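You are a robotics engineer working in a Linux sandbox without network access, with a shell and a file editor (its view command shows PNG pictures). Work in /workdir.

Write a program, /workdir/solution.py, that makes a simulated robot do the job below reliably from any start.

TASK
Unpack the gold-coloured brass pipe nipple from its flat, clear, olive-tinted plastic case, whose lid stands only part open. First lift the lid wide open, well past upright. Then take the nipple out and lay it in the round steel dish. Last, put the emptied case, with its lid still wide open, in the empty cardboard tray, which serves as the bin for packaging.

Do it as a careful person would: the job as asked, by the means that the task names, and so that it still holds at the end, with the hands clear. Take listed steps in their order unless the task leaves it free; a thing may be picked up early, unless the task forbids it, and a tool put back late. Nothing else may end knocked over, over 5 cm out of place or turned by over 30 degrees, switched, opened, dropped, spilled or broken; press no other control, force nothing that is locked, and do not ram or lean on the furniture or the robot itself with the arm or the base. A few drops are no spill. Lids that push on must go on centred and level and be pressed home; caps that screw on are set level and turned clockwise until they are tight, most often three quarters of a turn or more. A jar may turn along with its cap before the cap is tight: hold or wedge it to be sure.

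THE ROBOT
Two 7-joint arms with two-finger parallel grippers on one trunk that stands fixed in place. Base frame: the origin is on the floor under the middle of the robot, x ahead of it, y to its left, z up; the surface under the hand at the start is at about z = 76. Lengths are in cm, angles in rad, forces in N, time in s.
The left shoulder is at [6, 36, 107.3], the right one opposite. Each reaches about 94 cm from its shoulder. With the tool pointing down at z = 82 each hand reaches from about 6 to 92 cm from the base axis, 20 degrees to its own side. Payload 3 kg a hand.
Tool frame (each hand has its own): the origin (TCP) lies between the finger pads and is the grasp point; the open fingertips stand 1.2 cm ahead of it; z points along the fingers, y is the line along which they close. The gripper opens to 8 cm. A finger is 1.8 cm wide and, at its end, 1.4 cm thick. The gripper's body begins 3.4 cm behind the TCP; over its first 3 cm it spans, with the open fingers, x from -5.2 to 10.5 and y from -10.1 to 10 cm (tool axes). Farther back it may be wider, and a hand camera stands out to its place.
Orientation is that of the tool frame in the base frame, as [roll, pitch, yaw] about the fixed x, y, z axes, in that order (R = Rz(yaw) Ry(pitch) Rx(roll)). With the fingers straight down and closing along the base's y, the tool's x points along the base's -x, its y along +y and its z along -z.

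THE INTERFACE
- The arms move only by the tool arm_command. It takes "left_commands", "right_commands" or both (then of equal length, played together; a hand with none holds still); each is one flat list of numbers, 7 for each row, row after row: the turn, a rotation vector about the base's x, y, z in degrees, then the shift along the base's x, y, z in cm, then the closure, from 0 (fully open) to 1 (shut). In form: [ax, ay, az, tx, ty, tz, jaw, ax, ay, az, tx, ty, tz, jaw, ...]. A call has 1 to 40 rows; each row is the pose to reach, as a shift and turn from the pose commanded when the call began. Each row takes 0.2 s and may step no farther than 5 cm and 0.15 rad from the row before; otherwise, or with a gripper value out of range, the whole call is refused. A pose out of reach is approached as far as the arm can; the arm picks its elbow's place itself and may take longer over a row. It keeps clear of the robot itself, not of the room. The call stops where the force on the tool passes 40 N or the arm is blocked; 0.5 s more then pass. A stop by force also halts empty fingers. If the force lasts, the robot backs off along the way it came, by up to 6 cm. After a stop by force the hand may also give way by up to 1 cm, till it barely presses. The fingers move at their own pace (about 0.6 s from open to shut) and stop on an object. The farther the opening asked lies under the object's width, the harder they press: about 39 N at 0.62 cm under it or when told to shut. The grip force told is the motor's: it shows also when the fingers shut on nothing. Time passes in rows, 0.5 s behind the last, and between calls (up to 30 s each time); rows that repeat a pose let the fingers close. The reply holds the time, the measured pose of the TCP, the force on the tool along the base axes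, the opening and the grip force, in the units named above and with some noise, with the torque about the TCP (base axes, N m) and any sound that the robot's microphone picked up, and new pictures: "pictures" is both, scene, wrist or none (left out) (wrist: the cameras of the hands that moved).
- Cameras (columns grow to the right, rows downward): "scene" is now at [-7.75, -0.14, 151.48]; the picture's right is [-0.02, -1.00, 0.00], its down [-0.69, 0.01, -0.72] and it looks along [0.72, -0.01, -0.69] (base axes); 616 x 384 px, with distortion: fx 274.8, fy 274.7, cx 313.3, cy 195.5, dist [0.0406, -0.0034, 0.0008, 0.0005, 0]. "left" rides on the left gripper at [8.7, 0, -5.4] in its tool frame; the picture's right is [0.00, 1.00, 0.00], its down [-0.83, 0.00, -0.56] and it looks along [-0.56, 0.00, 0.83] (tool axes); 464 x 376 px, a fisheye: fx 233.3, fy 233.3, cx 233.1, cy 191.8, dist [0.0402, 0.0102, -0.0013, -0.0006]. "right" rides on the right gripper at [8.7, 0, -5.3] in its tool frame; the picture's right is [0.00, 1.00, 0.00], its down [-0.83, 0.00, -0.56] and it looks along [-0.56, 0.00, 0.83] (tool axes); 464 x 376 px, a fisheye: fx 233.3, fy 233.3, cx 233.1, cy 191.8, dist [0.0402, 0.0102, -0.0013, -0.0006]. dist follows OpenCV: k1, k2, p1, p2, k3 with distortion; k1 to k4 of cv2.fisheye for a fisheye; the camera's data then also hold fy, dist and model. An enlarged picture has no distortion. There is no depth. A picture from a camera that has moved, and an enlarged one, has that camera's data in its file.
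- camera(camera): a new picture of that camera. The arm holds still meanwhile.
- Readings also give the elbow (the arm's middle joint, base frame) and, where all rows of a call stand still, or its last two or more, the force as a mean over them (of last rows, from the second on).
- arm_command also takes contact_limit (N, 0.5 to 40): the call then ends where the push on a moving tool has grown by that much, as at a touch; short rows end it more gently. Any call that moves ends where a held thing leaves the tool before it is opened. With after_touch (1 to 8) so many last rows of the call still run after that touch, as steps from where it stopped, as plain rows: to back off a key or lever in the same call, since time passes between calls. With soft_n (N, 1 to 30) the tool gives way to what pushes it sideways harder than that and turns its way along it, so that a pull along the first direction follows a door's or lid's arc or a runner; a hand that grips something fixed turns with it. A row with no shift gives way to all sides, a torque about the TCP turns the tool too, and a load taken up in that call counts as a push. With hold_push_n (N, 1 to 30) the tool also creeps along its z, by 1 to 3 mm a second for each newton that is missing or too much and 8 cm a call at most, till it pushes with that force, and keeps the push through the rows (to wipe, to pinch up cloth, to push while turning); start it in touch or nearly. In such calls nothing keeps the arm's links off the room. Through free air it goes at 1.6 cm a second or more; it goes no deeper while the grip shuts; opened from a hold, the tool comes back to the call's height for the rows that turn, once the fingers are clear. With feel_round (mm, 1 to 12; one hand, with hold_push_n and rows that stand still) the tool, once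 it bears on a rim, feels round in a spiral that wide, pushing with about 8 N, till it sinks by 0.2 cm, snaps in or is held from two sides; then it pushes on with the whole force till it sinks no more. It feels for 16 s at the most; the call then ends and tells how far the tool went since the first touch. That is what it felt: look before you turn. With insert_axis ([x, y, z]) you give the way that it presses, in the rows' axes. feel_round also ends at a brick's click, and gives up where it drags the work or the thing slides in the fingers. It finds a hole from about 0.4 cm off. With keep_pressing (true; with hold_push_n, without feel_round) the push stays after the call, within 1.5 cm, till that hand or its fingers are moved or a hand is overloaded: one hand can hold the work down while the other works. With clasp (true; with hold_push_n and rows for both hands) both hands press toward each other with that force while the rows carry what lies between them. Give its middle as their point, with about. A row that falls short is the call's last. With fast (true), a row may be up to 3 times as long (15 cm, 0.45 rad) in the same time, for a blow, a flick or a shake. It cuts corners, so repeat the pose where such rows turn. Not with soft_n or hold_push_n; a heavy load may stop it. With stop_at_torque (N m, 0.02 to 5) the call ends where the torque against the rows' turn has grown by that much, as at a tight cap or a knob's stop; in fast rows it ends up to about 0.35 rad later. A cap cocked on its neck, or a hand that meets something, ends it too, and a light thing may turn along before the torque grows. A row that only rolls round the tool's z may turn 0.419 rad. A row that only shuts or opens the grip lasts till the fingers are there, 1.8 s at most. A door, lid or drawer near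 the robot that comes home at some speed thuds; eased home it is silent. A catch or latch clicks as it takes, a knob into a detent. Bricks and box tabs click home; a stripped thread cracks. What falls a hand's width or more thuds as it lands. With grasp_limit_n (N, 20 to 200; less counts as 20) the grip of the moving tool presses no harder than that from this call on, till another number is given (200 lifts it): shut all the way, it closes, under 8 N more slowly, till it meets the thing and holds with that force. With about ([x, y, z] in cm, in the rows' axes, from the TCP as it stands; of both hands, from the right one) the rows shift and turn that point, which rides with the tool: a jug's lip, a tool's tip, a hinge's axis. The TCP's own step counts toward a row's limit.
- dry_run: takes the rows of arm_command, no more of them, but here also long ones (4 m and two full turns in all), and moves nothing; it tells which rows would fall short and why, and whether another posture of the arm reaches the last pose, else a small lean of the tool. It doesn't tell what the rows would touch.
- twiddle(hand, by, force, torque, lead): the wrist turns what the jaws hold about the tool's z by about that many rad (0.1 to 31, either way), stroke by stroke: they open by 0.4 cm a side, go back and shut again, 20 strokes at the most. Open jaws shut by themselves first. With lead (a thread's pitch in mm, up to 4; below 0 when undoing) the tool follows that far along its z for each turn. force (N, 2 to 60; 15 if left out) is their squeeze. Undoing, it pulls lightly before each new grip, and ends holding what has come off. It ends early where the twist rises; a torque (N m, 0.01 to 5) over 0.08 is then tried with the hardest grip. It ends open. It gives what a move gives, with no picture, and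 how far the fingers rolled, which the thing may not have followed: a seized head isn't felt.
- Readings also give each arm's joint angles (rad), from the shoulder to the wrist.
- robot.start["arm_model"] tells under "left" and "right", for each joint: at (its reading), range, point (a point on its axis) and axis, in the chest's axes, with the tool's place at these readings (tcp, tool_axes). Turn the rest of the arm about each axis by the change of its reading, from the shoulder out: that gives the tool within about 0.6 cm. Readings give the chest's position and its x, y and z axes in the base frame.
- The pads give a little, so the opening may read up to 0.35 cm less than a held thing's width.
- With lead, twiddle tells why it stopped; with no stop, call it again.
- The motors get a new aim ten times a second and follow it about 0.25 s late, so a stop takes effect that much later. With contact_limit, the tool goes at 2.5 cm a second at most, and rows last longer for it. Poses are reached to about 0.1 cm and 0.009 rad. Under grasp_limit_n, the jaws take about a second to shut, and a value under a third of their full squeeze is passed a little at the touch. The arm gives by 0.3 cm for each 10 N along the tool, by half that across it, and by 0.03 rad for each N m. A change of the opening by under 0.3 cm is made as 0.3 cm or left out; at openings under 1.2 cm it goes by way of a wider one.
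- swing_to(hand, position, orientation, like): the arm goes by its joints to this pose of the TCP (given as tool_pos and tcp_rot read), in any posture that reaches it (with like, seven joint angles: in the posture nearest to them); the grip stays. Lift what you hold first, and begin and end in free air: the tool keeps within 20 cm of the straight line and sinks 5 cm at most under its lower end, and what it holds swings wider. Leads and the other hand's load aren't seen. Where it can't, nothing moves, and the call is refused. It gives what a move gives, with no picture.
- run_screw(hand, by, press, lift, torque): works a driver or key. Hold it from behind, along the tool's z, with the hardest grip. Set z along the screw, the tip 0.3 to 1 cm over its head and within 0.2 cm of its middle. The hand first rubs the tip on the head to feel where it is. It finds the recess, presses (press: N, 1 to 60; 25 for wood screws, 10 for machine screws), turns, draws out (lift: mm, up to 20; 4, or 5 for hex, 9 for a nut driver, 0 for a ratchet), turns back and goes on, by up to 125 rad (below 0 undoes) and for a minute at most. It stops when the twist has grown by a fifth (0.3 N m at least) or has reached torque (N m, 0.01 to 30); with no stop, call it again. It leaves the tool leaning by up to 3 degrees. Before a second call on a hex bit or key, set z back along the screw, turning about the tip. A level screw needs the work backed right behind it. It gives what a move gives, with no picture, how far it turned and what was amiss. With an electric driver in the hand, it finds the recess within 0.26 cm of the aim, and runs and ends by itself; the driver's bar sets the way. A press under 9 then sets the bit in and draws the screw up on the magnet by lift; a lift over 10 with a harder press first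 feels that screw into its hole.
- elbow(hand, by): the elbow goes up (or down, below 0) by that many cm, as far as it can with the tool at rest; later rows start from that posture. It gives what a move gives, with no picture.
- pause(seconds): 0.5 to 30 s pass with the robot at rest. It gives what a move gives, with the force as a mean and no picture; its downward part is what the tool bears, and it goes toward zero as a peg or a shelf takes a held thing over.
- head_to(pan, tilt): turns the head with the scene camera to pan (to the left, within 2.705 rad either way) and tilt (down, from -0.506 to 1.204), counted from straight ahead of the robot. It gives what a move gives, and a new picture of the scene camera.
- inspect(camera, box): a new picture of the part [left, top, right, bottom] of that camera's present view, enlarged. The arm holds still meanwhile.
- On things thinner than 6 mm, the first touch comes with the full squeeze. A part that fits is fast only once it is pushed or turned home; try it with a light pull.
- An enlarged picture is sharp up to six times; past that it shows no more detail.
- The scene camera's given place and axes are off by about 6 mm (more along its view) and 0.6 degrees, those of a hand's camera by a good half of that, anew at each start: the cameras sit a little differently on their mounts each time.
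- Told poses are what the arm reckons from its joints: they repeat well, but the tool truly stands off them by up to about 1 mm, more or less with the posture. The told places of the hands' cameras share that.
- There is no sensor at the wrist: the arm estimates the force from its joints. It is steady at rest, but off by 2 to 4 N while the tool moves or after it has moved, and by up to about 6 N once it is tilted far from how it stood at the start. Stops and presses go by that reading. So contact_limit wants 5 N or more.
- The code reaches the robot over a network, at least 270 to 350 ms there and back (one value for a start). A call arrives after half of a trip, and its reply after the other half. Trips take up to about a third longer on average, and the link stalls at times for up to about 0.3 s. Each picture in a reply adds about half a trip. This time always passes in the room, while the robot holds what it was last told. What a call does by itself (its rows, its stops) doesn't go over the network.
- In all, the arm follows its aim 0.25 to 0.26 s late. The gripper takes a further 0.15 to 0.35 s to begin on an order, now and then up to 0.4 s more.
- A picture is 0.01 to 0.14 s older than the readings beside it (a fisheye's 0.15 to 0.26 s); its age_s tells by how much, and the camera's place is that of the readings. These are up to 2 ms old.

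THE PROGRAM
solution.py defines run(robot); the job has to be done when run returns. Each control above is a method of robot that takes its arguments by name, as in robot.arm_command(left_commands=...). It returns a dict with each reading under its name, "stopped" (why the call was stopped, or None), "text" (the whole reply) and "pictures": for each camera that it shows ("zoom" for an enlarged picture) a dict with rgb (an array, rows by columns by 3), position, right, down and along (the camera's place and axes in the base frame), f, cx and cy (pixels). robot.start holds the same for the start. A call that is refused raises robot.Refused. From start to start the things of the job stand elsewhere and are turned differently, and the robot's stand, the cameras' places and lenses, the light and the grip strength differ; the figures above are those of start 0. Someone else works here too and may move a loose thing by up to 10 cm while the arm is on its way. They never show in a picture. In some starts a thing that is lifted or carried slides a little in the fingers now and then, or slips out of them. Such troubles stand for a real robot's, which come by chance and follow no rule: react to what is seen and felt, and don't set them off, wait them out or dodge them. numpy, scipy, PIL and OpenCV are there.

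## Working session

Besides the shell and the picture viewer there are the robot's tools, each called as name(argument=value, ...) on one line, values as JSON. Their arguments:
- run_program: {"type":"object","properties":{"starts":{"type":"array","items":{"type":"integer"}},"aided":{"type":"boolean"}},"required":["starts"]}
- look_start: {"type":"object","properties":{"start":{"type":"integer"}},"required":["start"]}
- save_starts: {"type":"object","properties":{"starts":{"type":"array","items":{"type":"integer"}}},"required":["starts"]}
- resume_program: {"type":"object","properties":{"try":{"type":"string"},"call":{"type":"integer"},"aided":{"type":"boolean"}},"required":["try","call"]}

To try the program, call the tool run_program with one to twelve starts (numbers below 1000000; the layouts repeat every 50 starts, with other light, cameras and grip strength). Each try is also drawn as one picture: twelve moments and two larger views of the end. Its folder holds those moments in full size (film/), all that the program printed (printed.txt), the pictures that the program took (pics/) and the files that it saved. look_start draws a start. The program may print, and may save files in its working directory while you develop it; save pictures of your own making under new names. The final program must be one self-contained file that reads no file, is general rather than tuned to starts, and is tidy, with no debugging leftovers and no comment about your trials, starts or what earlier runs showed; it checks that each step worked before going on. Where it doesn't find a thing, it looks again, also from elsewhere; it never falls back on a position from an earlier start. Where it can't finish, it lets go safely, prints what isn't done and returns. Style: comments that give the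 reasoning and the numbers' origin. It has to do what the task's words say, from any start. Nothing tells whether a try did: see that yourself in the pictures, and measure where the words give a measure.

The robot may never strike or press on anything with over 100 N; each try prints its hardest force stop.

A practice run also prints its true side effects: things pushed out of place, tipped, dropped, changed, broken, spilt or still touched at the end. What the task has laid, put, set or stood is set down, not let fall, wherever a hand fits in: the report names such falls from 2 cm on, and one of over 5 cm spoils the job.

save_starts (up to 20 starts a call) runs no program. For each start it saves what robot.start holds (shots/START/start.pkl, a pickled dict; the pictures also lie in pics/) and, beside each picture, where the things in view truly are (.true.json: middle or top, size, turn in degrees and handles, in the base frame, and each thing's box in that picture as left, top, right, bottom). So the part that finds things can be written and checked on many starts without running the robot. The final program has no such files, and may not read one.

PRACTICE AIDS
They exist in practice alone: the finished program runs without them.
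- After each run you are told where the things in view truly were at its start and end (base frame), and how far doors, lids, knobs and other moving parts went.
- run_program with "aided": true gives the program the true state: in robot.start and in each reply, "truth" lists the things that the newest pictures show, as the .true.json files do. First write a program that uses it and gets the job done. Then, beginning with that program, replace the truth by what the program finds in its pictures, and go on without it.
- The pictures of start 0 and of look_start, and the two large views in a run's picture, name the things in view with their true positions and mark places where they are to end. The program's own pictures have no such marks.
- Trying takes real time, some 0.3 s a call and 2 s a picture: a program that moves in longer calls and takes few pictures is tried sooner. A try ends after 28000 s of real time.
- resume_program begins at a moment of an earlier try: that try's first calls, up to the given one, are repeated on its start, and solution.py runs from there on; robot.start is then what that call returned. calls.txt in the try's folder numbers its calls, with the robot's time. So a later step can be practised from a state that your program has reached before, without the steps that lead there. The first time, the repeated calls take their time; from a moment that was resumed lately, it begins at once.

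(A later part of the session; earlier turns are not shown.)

run_program(starts=[160,161,162,163,164,165,166,167])

```text
start 160: the program ran to its end; ended at 141 s after 66 calls; force stops 0; side effects: none; picture: runs/024_start160/film.png
truly, at the start (base frame, cm): clear pliers case lid middle [48.3, -5.0, 81.6], turned to 71.0 degrees (shut 0.0, open 170.0); pipe nipple middle [46.7, -5.1, 77.4], turned -90.0 degrees; dish top [45.7, 30.7, 77.4], turned -38.0 degrees; clear pliers case middle [44.8, -5.4, 76.7], turned -180.0 degrees; sold tray top [45.0, -38.0, 76.5], turned 0.0 degrees; spray bottle trigger middle [89.3, 37.0, 98.5], turned to -0.0 degrees (shut 0.0, open 20.0); sold tray middle [45.0, -38.0, 78.9], turned 0.0 degrees; wire brush middle [70.0, 12.0, 78.0], turned 0.0 degrees; coin middle [58.0, -24.0, 76.1], turned -90.0 degrees; steel bench block middle [62.0, 25.0, 77.1], turned -90.0 degrees; machinist riser block middle [73.0, 25.0, 77.1], turned -90.0 degrees; lot ticket middle [63.0, -33.0, 76.0], turned -90.0 degrees; loose impact socket middle [61.0, 39.0, 78.8], turned -90.0 degrees; chrome socket middle [70.0, 39.0, 78.0], turned -90.0 degrees; lapping plate middle [85.0, 25.0, 76.7], turned -90.0 degrees; greasy socket middle [78.0, 39.0, 78.5], turned -90.0 degrees
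truly, at the end (base frame, cm): clear pliers case lid middle [49.2, -38.1, 77.9], turned to 170.0 degrees (shut 0.0, open 170.0); pipe nipple middle [45.6, 30.2, 78.6], turned -90.0 degrees; dish top [45.7, 30.7, 77.4], turned -38.0 degrees; clear pliers case middle [41.0, -38.4, 77.2], turned 179.0 degrees; sold tray top [45.0, -38.0, 76.5], turned 0.0 degrees; sold tray middle [45.0, -38.0, 78.8], turned 0.0 degrees; loose impact socket middle [61.0, 39.0, 78.8], turned -90.0 degrees; steel parts dish middle [45.7, 30.7, 78.1], turned -38.0 degrees; lot ticket middle [63.0, -33.0, 76.0], turned -90.0 degrees; chrome socket middle [70.0, 39.0, 78.0], turned -90.0 degrees; steel bench block middle [62.0, 25.0, 77.1], turned -90.0 degrees; oily rag middle [61.9, -58.3, 76.1], its own corners [[50.1, -46.3, 76.1], [50.0, -70.1, 76.1], [73.3, -70.6, 76.1], [74.0, -46.6, 76.1]], 100% lying open; pliers handle middle [70.6, 50.3, 77.0], turned to 0.8 degrees (shut 0.0, open 32.0); flat screwdriver middle [69.5, 59.0, 77.6], turned 0.0 degrees; combination pliers middle [69.4, 52.6, 76.9], turned 0.0 degrees; steel flat bar middle [40.0, -62.0, 76.4], turned -90.0 degrees
truly, parts that move: clear pliers case lid turns from 0 (shut) to 170 (open) degrees: 71 at the start, 71 to 170 on the way, 170 at the end; spray bottle trigger turns from 0 (shut) to 20 (open) degrees: -0 at the start, -0 to -0 on the way, -0 at the end; pliers handle turns from 0 (shut) to 32 (open) degrees: 0.8 at the start, 0.8 to 1.2 on the way, 0.8 at the end; oil sprayer trigger turns from 0 (shut) to 20 (open) degrees: -0 at the start, -0 to -0 on the way, -0 at the end
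Done: the nipple lies in the dish and the open case in the tray.

start 161: the program ran to its end; ended at 143 s after 68 calls; force stops 0; side effects: none; picture: runs/024_start161/film.png
truly, at the start (base frame, cm): clear pliers case lid middle [58.3, 5.0, 81.6], turned to 71.0 degrees (shut 0.0, open 170.0); pipe nipple middle [56.7, 4.9, 77.4], turned -90.0 degrees; dish top [54.7, 25.0, 77.4], turned -179.0 degrees; clear pliers case middle [54.8, 4.6, 76.7], turned -180.0 degrees; sold tray top [55.0, -28.0, 76.5], turned 0.0 degrees; steel parts dish middle [54.7, 25.0, 78.1], turned -179.0 degrees; sold tray middle [55.0, -28.0, 78.9], turned 0.0 degrees; steel bench block middle [72.0, 35.0, 77.1], turned -90.0 degrees; lot ticket middle [73.0, -23.0, 76.0], turned -90.0 degrees; loose impact socket middle [71.0, 49.0, 78.8], turned -90.0 degrees; wire brush middle [80.0, 22.0, 78.0], turned 0.0 degrees; machinist riser block middle [83.0, 35.0, 77.1], turned -90.0 degrees; chrome socket middle [80.0, 49.0, 78.0], turned -90.0 degrees; microfibre cloth middle [81.2, 1.8, 76.3], its own corners [[69.8, 13.6, 76.3], [69.3, -8.9, 76.3], [91.9, -9.5, 76.3], [92.4, 12.9, 76.4]], 100% lying open; steel flat bar middle [50.0, -52.0, 76.4], turned -90.0 degrees; oily rag middle [71.9, -48.3, 76.1], its own corners [[60.1, -36.3, 76.1], [60.0, -60.1, 76.1], [83.3, -60.6, 76.1], [84.0, -36.6, 76.1]], 100% lying open
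truly, at the end (base frame, cm): clear pliers case lid middle [58.6, -28.0, 77.9], turned to 169.9 degrees (shut 0.0, open 170.0); pipe nipple middle [54.8, 24.5, 78.6], turned -89.0 degrees; dish top [54.7, 25.0, 77.4], turned -179.0 degrees; clear pliers case middle [50.3, -28.2, 77.1], turned 179.0 degrees; sold tray top [55.0, -28.0, 76.5], turned 0.0 degrees; sold tray middle [55.0, -28.0, 78.8], turned 0.0 degrees; steel flat bar middle [50.0, -52.0, 76.4], turned -90.0 degrees; steel parts dish middle [54.7, 25.0, 78.1], turned -179.0 degrees; loose impact socket middle [71.0, 49.0, 78.8], turned -90.0 degrees; steel bench block middle [72.0, 35.0, 77.1], turned -90.0 degrees; oily rag middle [71.9, -48.3, 76.1], its own corners [[60.1, -36.3, 76.1], [60.0, -60.1, 76.1], [83.3, -60.6, 76.1], [84.0, -36.6, 76.1]], 100% lying open; oil sprayer trigger middle [67.3, -73.0, 98.5], turned to -0.0 degrees (shut 0.0, open 20.0); vice jaw middle [42.5, -71.0, 83.0], slid to 0.0 (shut 0.0, open 8.0); lot ticket middle [73.0, -23.0, 76.0], turned -90.0 degrees; chrome socket middle [80.0, 49.0, 78.0], turned -90.0 degrees; vice screw bar middle [35.1, -71.0, 80.6], turned to 0.0 degrees (shut 0.0, open 200.0)
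truly, parts that move: clear pliers case lid turns from 0 (shut) to 170 (open) degrees: 71 at the start, 71 to 170 on the way, 169.9 at the end; oil sprayer trigger turns from 0 (shut) to 20 (open) degrees: -0 at the start, -0 to -0 on the way, -0 at the end; vice jaw slides from 0 (shut) to 80 (open) mm: 0 at the start, 0 to 0 on the way, 0 at the end; vice screw bar turns from 0 (shut) to 200 (open) degrees: 0 at the start, 0 to 0 on the way, 0 at the end; pliers handle turns from 0 (shut) to 32 (open) degrees: 1.2 at the start, 1.2 to 1.2 on the way, 1.2 at the end
Done: the nipple lies in the dish and the open case in the tray.

start 162: the program ran to its end; ended at 145 s after 66 calls; force stops 0; side effects: none; picture: runs/024_start162/film.png
truly, at the start (base frame, cm): clear pliers case lid middle [53.3, 0.0, 81.6], turned to 71.0 degrees (shut 0.0, open 170.0); pipe nipple middle [51.7, -0.1, 77.4], turned -90.0 degrees; dish top [49.6, 35.9, 77.4], turned -17.0 degrees; clear pliers case middle [49.8, -0.4, 76.7], turned -180.0 degrees; sold tray top [50.0, -33.0, 76.5], turned 0.0 degrees; sold tray middle [50.0, -33.0, 78.9], turned 0.0 degrees; lot ticket middle [68.0, -28.0, 76.0], turned -90.0 degrees; steel parts dish middle [49.6, 35.9, 78.1], turned -17.0 degrees; oily rag middle [66.9, -53.3, 76.1], its own corners [[55.1, -41.3, 76.1], [55.0, -65.1, 76.1], [78.3, -65.6, 76.1], [79.0, -41.6, 76.1]], 100% lying open; steel bench block middle [67.0, 30.0, 77.1], turned -90.0 degrees; rubber stamp middle [86.0, -23.0, 79.9], turned -90.0 degrees; ink pad middle [87.0, -36.0, 76.8], turned -90.0 degrees; loose impact socket middle [66.0, 44.0, 78.8], turned -90.0 degrees; steel flat bar middle [45.0, -57.0, 76.4], turned -90.0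 degrees; microfibre cloth middle [76.2, -3.2, 76.3], its own corners [[64.8, 8.6, 76.3], [64.3, -13.9, 76.3], [86.9, -14.5, 76.3], [87.4, 7.9, 76.4]], 100% lying open; machinist riser block middle [78.0, 30.0, 77.1], turned -90.0 degrees
truly, at the end (base frame, cm): clear pliers case lid middle [53.6, -32.7, 77.9], turned to 170.0 degrees (shut 0.0, open 170.0); pipe nipple middle [49.4, 35.5, 78.6], turned -90.0 degrees; dish top [49.6, 35.9, 77.4], turned -17.0 degrees; clear pliers case middle [45.3, -32.9, 77.1], turned 178.0 degrees; sold tray top [50.0, -33.0, 76.5], turned 0.0 degrees; steel parts dish middle [49.6, 35.9, 78.1], turned -17.0 degrees; sold tray middle [50.0, -33.0, 78.8], turned 0.0 degrees; loose impact socket middle [66.0, 44.0, 78.8], turned -90.0 degrees; steel flat bar middle [45.0, -57.0, 76.4], turned -90.0 degrees; steel bench block middle [67.0, 30.0, 77.1], turned -90.0 degrees; oily rag middle [66.9, -53.3, 76.1], its own corners [[55.1, -41.3, 76.1], [55.0, -65.1, 76.1], [78.3, -65.6, 76.1], [79.0, -41.6, 76.1]], 100% lying open; lot ticket middle [68.0, -28.0, 76.0], turned -90.0 degrees; chrome socket middle [75.0, 44.0, 78.0], turned -90.0 degrees; oil sprayer trigger middle [62.3, -78.0, 98.5], turned to -0.0 degrees (shut 0.0, open 20.0); machinist riser block middle [78.0, 30.0, 77.1], turned -90.0 degrees; pliers handle middle [75.6, 55.3, 77.0], turned to 0.8 degrees (shut 0.0, open 32.0)
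truly, parts that move: clear pliers case lid turns from 0 (shut) to 170 (open) degrees: 71 at the start, 71 to 170 on the way, 170 at the end; oil sprayer trigger turns from 0 (shut) to 20 (open) degrees: -0 at the start, -0 to -0 on the way, -0 at the end; pliers handle turns from 0 (shut) to 32 (open) degrees: 0.8 at the start, 0.8 to 1.2 on the way, 0.8 at the end; vice jaw slides from 0 (shut) to 80 (open) mm: 0 at the start, 0 to 0 on the way, 0 at the end
Done: the nipple lies in the dish and the open case in the tray.

start 163: the program ran to its end; ended at 143 s after 66 calls; force stops 0; side effects: none; picture: runs/024_start163/film.png
truly, at the start (base frame, cm): clear pliers case lid middle [58.3, 0.0, 81.6], turned to 71.0 degrees (shut 0.0, open 170.0); pipe nipple middle [56.7, -0.1, 77.4], turned -90.0 degrees; dish top [55.8, 44.5, 77.4], turned 92.0 degrees; clear pliers case middle [54.8, -0.4, 76.7], turned -180.0 degrees; sold tray top [55.0, -33.0, 76.5], turned 0.0 degrees; steel bench block middle [72.0, 30.0, 77.1], turned -90.0 degrees; wire brush middle [80.0, 17.0, 78.0], turned 0.0 degrees; coin middle [68.0, -19.0, 76.1], turned -90.0 degrees; loose impact socket middle [71.0, 44.0, 78.8], turned -90.0 degrees; machinist riser block middle [83.0, 30.0, 77.1], turned -90.0 degrees; sold tray middle [55.0, -33.0, 78.9], turned 0.0 degrees; lot ticket middle [73.0, -28.0, 76.0], turned -90.0 degrees; steel parts dish middle [55.8, 44.5, 78.1], turned 92.0 degrees; chrome socket middle [80.0, 44.0, 78.0], turned -90.0 degrees; spray bottle trigger middle [99.3, 42.0, 98.5], turned to -0.0 degrees (shut 0.0, open 20.0); microfibre cloth middle [81.2, -3.2, 76.3], its own corners [[69.8, 8.6, 76.3], [69.3, -13.9, 76.3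], [91.9, -14.5, 76.3], [92.4, 7.9, 76.4]], 100% lying open
truly, at the end (base frame, cm): clear pliers case lid middle [58.4, -33.1, 77.9], turned to 170.0 degrees (shut 0.0, open 170.0); pipe nipple middle [55.5, 44.4, 78.6], turned -89.0 degrees; dish top [55.8, 44.5, 77.4], turned 92.0 degrees; clear pliers case middle [50.2, -33.2, 77.1], turned 178.0 degrees; sold tray top [55.0, -33.0, 76.5], turned 0.0 degrees; steel parts dish middle [55.8, 44.5, 78.1], turned 92.0 degrees; sold tray middle [55.0, -33.0, 78.8], turned 0.0 degrees; steel flat bar middle [50.0, -57.0, 76.4], turned -90.0 degrees; loose impact socket middle [71.0, 44.0, 78.8], turned -90.0 degrees; steel bench block middle [72.0, 30.0, 77.1], turned -90.0 degrees; oily rag middle [71.9, -53.3, 76.1], its own corners [[60.1, -41.3, 76.1], [60.0, -65.1, 76.1], [83.3, -65.6, 76.1], [84.0, -41.6, 76.1]], 100% lying open; lot ticket middle [73.0, -28.0, 76.0], turned -90.0 degrees; chrome socket middle [80.0, 44.0, 78.0], turned -90.0 degrees; oil sprayer trigger middle [67.3, -78.0, 98.5], turned to -0.0 degrees (shut 0.0, open 20.0); vice jaw middle [42.5, -76.0, 83.0], slid to 0.0 (shut 0.0, open 8.0); flat screwdriver middle [79.5, 64.0, 77.6], turned 0.0 degrees
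truly, parts that move: clear pliers case lid turns from 0 (shut) to 170 (open) degrees: 71 at the start, 71 to 170 on the way, 170 at the end; spray bottle trigger turns from 0 (shut) to 20 (open) degrees: -0 at the start, -0 to -0 on the way, -0 at the end; pliers handle turns from 0 (shut) to 32 (open) degrees: 0.8 at the start, 0.8 to 1.2 on the way, 0.8 at the end; vice jaw slides from 0 (shut) to 80 (open) mm: 0 at the start, 0 to 0 on the way, 0 at the end; oil sprayer trigger turns from 0 (shut) to 20 (open) degrees: -0 at the start, -0 to -0 on the way, -0 at the end
Done: the nipple lies in the dish and the open case in the tray.

start 164: the program ran to its end; ended at 146 s after 66 calls; force stops 0; side effects: none; picture: runs/024_start164/film.png
truly, at the start (base frame, cm): clear pliers case lid middle [48.3, 5.0, 81.6], turned to 71.0 degrees (shut 0.0, open 170.0); pipe nipple middle [46.7, 4.9, 77.4], turned -90.0 degrees; dish top [42.4, 32.4, 77.4], turned 101.0 degrees; clear pliers case middle [44.8, 4.6, 76.7], turned -180.0 degrees; sold tray top [45.0, -28.0, 76.5], turned 0.0 degrees; steel parts dish middle [42.4, 32.4, 78.1], turned 101.0 degrees; steel bench block middle [62.0, 35.0, 77.1], turned -90.0 degrees; loose impact socket middle [61.0, 49.0, 78.8], turned -90.0 degrees; coin middle [58.0, -14.0, 76.1], turned -90.0 degrees; lot ticket middle [63.0, -23.0, 76.0], turned -90.0 degrees; machinist riser block middle [73.0, 35.0, 77.1], turned -90.0 degrees; sold tray middle [45.0, -28.0, 78.9], turned 0.0 degrees; wire brush middle [70.0, 22.0, 78.0], turned 0.0 degrees; chrome socket middle [70.0, 49.0, 78.0], turned -90.0 degrees; rubber stamp middle [81.0, -18.0, 79.9], turned -90.0 degrees; microfibre cloth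 middle [71.2, 1.8, 76.3], its own corners [[59.8, 13.6, 76.3], [59.3, -8.9, 76.3], [81.9, -9.5, 76.3], [82.4, 12.9, 76.4]], 100% lying open
truly, at the end (base frame, cm): clear pliers case lid middle [48.5, -28.0, 77.9], turned to 170.0 degrees (shut 0.0, open 170.0); pipe nipple middle [42.3, 32.0, 78.6], turned -89.0 degrees; dish top [42.4, 32.4, 77.4], turned 101.0 degrees; clear pliers case middle [40.3, -28.3, 77.1], turned 180.0 degrees; sold tray top [45.0, -28.0, 76.5], turned 0.0 degrees; loose impact socket middle [61.0, 49.0, 78.8], turned -90.0 degrees; steel parts dish middle [42.4, 32.4, 78.1], turned 101.0 degrees; sold tray middle [45.0, -28.0, 78.8], turned 0.0 degrees; steel bench block middle [62.0, 35.0, 77.1], turned -90.0 degrees; oily rag middle [61.9, -48.3, 76.1], its own corners [[50.1, -36.3, 76.1], [50.0, -60.1, 76.1], [73.3, -60.6, 76.1], [74.0, -36.6, 76.1]], 100% lying open; steel flat bar middle [40.0, -52.0, 76.4], turned -90.0 degrees; oil sprayer trigger middle [57.3, -73.0, 98.5], turned to -0.0 degrees (shut 0.0, open 20.0); chrome socket middle [70.0, 49.0, 78.0], turned -90.0 degrees; lot ticket middle [63.0, -23.0, 76.0], turned -90.0 degrees; machinist riser block middle [73.0, 35.0, 77.1], turned -90.0 degrees; greasy socket middle [78.0, 49.0, 78.5], turned -90.0 degrees
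truly, parts that move: clear pliers case lid turns from 0 (shut) to 170 (open) degrees: 71 at the start, 71 to 170 on the way, 170 at the end; oil sprayer trigger turns from 0 (shut) to 20 (open) degrees: -0 at the start, -0 to -0 on the way, -0 at the end; vice jaw slides from 0 (shut) to 80 (open) mm: 0 at the start, 0 to 0 on the way, 0 at the end; pliers handle turns from 0 (shut) to 32 (open) degrees: 1.2 at the start, 0.8 to 1.2 on the way, 0.8 at the end
Done: the nipple lies in the dish and the open case in the tray.

start 165: the program ran to its end; ended at 142 s after 66 calls; force stops 0; side effects: none; picture: runs/024_start165/film.png
truly, at the start (base frame, cm): clear pliers case lid middle [48.3, -5.0, 81.6], turned to 71.0 degrees (shut 0.0, open 170.0); pipe nipple middle [46.7, -5.1, 77.4], turned -90.0 degrees; dish top [46.5, 30.6, 77.4], turned -58.0 degrees; clear pliers case middle [44.8, -5.4, 76.7], turned -180.0 degrees; sold tray top [45.0, -38.0, 76.5], turned 0.0 degrees; coin middle [58.0, -24.0, 76.1], turned -90.0 degrees; spray bottle trigger middle [89.3, 37.0, 98.5], turned to -0.0 degrees (shut 0.0, open 20.0); lot ticket middle [63.0, -33.0, 76.0], turned -90.0 degrees; steel bench block middle [62.0, 25.0, 77.1], turned -90.0 degrees; wire brush middle [70.0, 12.0, 78.0], turned 0.0 degrees; machinist riser block middle [73.0, 25.0, 77.1], turned -90.0 degrees; sold tray middle [45.0, -38.0, 78.9], turned 0.0 degrees; loose impact socket middle [61.0, 39.0, 78.8], turned -90.0 degrees; chrome socket middle [70.0, 39.0, 78.0], turned -90.0 degrees; rubber stamp middle [81.0, -28.0, 79.9], turned -90.0 degrees; microfibre cloth middle [71.2, -8.2, 76.3], its own corners [[59.8, 3.6, 76.3], [59.3, -18.9, 76.3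], [81.9, -19.5, 76.3], [82.4, 2.9, 76.4]], 100% lying open
truly, at the end (base frame, cm): clear pliers case lid middle [48.8, -37.9, 77.9], turned to 170.0 degrees (shut 0.0, open 170.0); pipe nipple middle [46.5, 30.3, 78.6], turned -89.0 degrees; dish top [46.5, 30.6, 77.4], turned -58.0 degrees; clear pliers case middle [40.5, -38.3, 77.1], turned 180.0 degrees; sold tray top [45.0, -38.0, 76.5], turned 0.0 degrees; sold tray middle [45.0, -38.0, 78.8], turned 0.0 degrees; loose impact socket middle [61.0, 39.0, 78.8], turned -90.0 degrees; steel parts dish middle [46.5, 30.6, 78.1], turned -58.0 degrees; lot ticket middle [63.0, -33.0, 76.0], turned -90.0 degrees; chrome socket middle [70.0, 39.0, 78.0], turned -90.0 degrees; steel bench block middle [62.0, 25.0, 77.1], turned -90.0 degrees; oily rag middle [61.9, -58.3, 76.1], its own corners [[50.1, -46.3, 76.1], [50.0, -70.1, 76.1], [73.3, -70.6, 76.1], [74.0, -46.6, 76.1]], 100% lying open; pliers handle middle [70.6, 50.3, 77.0], turned to 0.8 degrees (shut 0.0, open 32.0); flat screwdriver middle [69.5, 59.0, 77.6], turned 0.0 degrees; combination pliers middle [69.4, 52.6, 76.9], turned 0.0 degrees; steel flat bar middle [40.0, -62.0, 76.4], turned -90.0 degrees
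truly, parts that move: clear pliers case lid turns from 0 (shut) to 170 (open) degrees: 71 at the start, 71 to 170 on the way, 170 at the end; spray bottle trigger turns from 0 (shut) to 20 (open) degrees: -0 at the start, -0 to -0 on the way, -0 at the end; pliers handle turns from 0 (shut) to 32 (open) degrees: 0.8 at the start, 0.8 to 1.2 on the way, 0.8 at the end; oil sprayer trigger turns from 0 (shut) to 20 (open) degrees: -0 at the start, -0 to -0 on the way, -0 at the end
Done: the nipple lies in the dish and the open case in the tray.

start 166: the program ran to its end; ended at 142 s after 66 calls; force stops 0; side effects: none; picture: runs/024_start166/film.png
truly, at the start (base frame, cm): clear pliers case lid middle [48.3, 0.0, 81.6], turned to 71.0 degrees (shut 0.0, open 170.0); pipe nipple middle [46.7, -0.1, 77.4], turned -90.0 degrees; dish top [41.5, 26.1, 77.4], turned 74.0 degrees; clear pliers case middle [44.8, -0.4, 76.7], turned -180.0 degrees; sold tray top [45.0, -33.0, 76.5], turned 0.0 degrees; wire brush middle [70.0, 17.0, 78.0], turned 0.0 degrees; sold tray middle [45.0, -33.0, 78.9], turned 0.0 degrees; steel bench block middle [62.0, 30.0, 77.1], turned -90.0 degrees; coin middle [58.0, -19.0, 76.1], turned -90.0 degrees; lot ticket middle [63.0, -28.0, 76.0], turned -90.0 degrees; machinist riser block middle [73.0, 30.0, 77.1], turned -90.0 degrees; spray bottle trigger middle [89.3, 42.0, 98.5], turned to -0.0 degrees (shut 0.0, open 20.0); steel parts dish middle [41.5, 26.1, 78.1], turned 74.0 degrees; loose impact socket middle [61.0, 44.0, 78.8], turned -90.0 degrees; microfibre cloth middle [71.2, -3.2, 76.3], its own corners [[59.8, 8.6, 76.3], [59.3, -13.9, 76.3], [81.9, -14.5, 76.3], [82.4, 7.9, 76.4]],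 100% lying open; rubber stamp middle [81.0, -23.0, 79.9], turned -90.0 degrees
truly, at the end (base frame, cm): clear pliers case lid middle [49.2, -33.4, 77.9], turned to 170.0 degrees (shut 0.0, open 170.0); pipe nipple middle [41.4, 26.0, 78.6], turned -90.0 degrees; dish top [41.5, 26.1, 77.4], turned 74.0 degrees; clear pliers case middle [40.9, -33.6, 77.2], turned 179.0 degrees; sold tray top [45.0, -33.0, 76.5], turned 0.0 degrees; loose impact socket middle [61.0, 44.0, 78.8], turned -90.0 degrees; sold tray middle [45.0, -33.0, 78.8], turned 0.0 degrees; steel bench block middle [62.0, 30.0, 77.1], turned -90.0 degrees; steel parts dish middle [41.5, 26.1, 78.1], turned 74.0 degrees; chrome socket middle [70.0, 44.0, 78.0], turned -90.0 degrees; lot ticket middle [63.0, -28.0, 76.0], turned -90.0 degrees; oily rag middle [61.9, -53.3, 76.1], its own corners [[50.1, -41.3, 76.1], [50.0, -65.1, 76.1], [73.3, -65.6, 76.1], [74.0, -41.6, 76.1]], 100% lying open; steel flat bar middle [40.0, -57.0, 76.4], turned -90.0 degrees; machinist riser block middle [73.0, 30.0, 77.1], turned -90.0 degrees; pliers handle middle [70.6, 55.3, 77.0], turned to 0.8 degrees (shut 0.0, open 32.0); greasy socket middle [78.0, 44.0, 78.5], turned -90.0 degrees
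truly, parts that move: clear pliers case lid turns from 0 (shut) to 170 (open) degrees: 71 at the start, 71 to 170 on the way, 170 at the end; spray bottle trigger turns from 0 (shut) to 20 (open) degrees: -0 at the start, -0 to -0 on the way, -0 at the end; pliers handle turns from 0 (shut) to 32 (open) degrees: 0.8 at the start, 0.8 to 1.2 on the way, 0.8 at the end; oil sprayer trigger turns from 0 (shut) to 20 (open) degrees: -0 at the start, -0 to -0 on the way, -0 at the end
Done: the nipple lies in the dish and the open case in the tray.

start 167: the program ran to its end; ended at 145 s after 66 calls; force stops 0; side effects: none; picture: runs/024_start167/film.png
truly, at the start (base frame, cm): clear pliers case lid middle [53.3, 5.0, 81.6], turned to 71.0 degrees (shut 0.0, open 170.0); pipe nipple middle [51.7, 4.9, 77.4], turned -90.0 degrees; dish top [45.6, 27.4, 77.4], turned 109.0 degrees; clear pliers case middle [49.8, 4.6, 76.7], turned -180.0 degrees; sold tray top [50.0, -28.0, 76.5], turned 0.0 degrees; coin middle [63.0, -14.0, 76.1], turned -90.0 degrees; lot ticket middle [68.0, -23.0, 76.0], turned -90.0 degrees; rubber stamp middle [86.0, -18.0, 79.9], turned -90.0 degrees; sold tray middle [50.0, -28.0, 78.9], turned 0.0 degrees; microfibre cloth middle [76.2, 1.8, 76.3], its own corners [[64.8, 13.6, 76.3], [64.3, -8.9, 76.3], [86.9, -9.5, 76.3], [87.4, 12.9, 76.4]], 100% lying open; steel bench block middle [67.0, 35.0, 77.1], turned -90.0 degrees; ink pad middle [87.0, -31.0, 76.8], turned -90.0 degrees; steel parts dish middle [45.6, 27.4, 78.1], turned 109.0 degrees; loose impact socket middle [66.0, 49.0, 78.8], turned -90.0 degrees; wire brush middle [75.0, 22.0, 78.0], turned 0.0 degrees; machinist riser block middle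 [78.0, 35.0, 77.1], turned -90.0 degrees
truly, at the end (base frame, cm): clear pliers case lid middle [53.6, -28.1, 77.9], turned to 170.0 degrees (shut 0.0, open 170.0); pipe nipple middle [45.4, 27.2, 78.6], turned -89.0 degrees; dish top [45.6, 27.4, 77.4], turned 109.0 degrees; clear pliers case middle [45.3, -28.6, 77.1], turned -180.0 degrees; sold tray top [50.0, -28.0, 76.5], turned 0.0 degrees; sold tray middle [50.0, -28.0, 78.8], turned 0.0 degrees; steel parts dish middle [45.6, 27.4, 78.1], turned 109.0 degrees; steel flat bar middle [45.0, -52.0, 76.4], turned -90.0 degrees; loose impact socket middle [66.0, 49.0, 78.8], turned -90.0 degrees; steel bench block middle [67.0, 35.0, 77.1], turned -90.0 degrees; oily rag middle [66.9, -48.3, 76.1], its own corners [[55.1, -36.3, 76.1], [55.0, -60.1, 76.1], [78.3, -60.6, 76.1], [79.0, -36.6, 76.1]], 100% lying open; oil sprayer trigger middle [62.3, -73.0, 98.5], turned to -0.0 degrees (shut 0.0, open 20.0); chrome socket middle [75.0, 49.0, 78.0], turned -90.0 degrees; lot ticket middle [68.0, -23.0, 76.0], turned -90.0 degrees; machinist riser block middle [78.0, 35.0, 77.1], turned -90.0 degrees; vice jaw middle [37.5, -71.0, 83.0], slid to 0.0 (shut 0.0, open 8.0)
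truly, parts that move: clear pliers case lid turns from 0 (shut) to 170 (open) degrees: 71 at the start, 71 to 170 on the way, 170 at the end; oil sprayer trigger turns from 0 (shut) to 20 (open) degrees: -0 at the start, -0 to -0 on the way, -0 at the end; vice jaw slides from 0 (shut) to 80 (open) mm: 0 at the start, 0 to 0 on the way, 0 at the end; pliers handle turns from 0 (shut) to 32 (open) degrees: 1.2 at the start, 0.8 to 1.2 on the way, 0.8 at the end
Done: the nipple lies in the dish and the open case in the tray.
```

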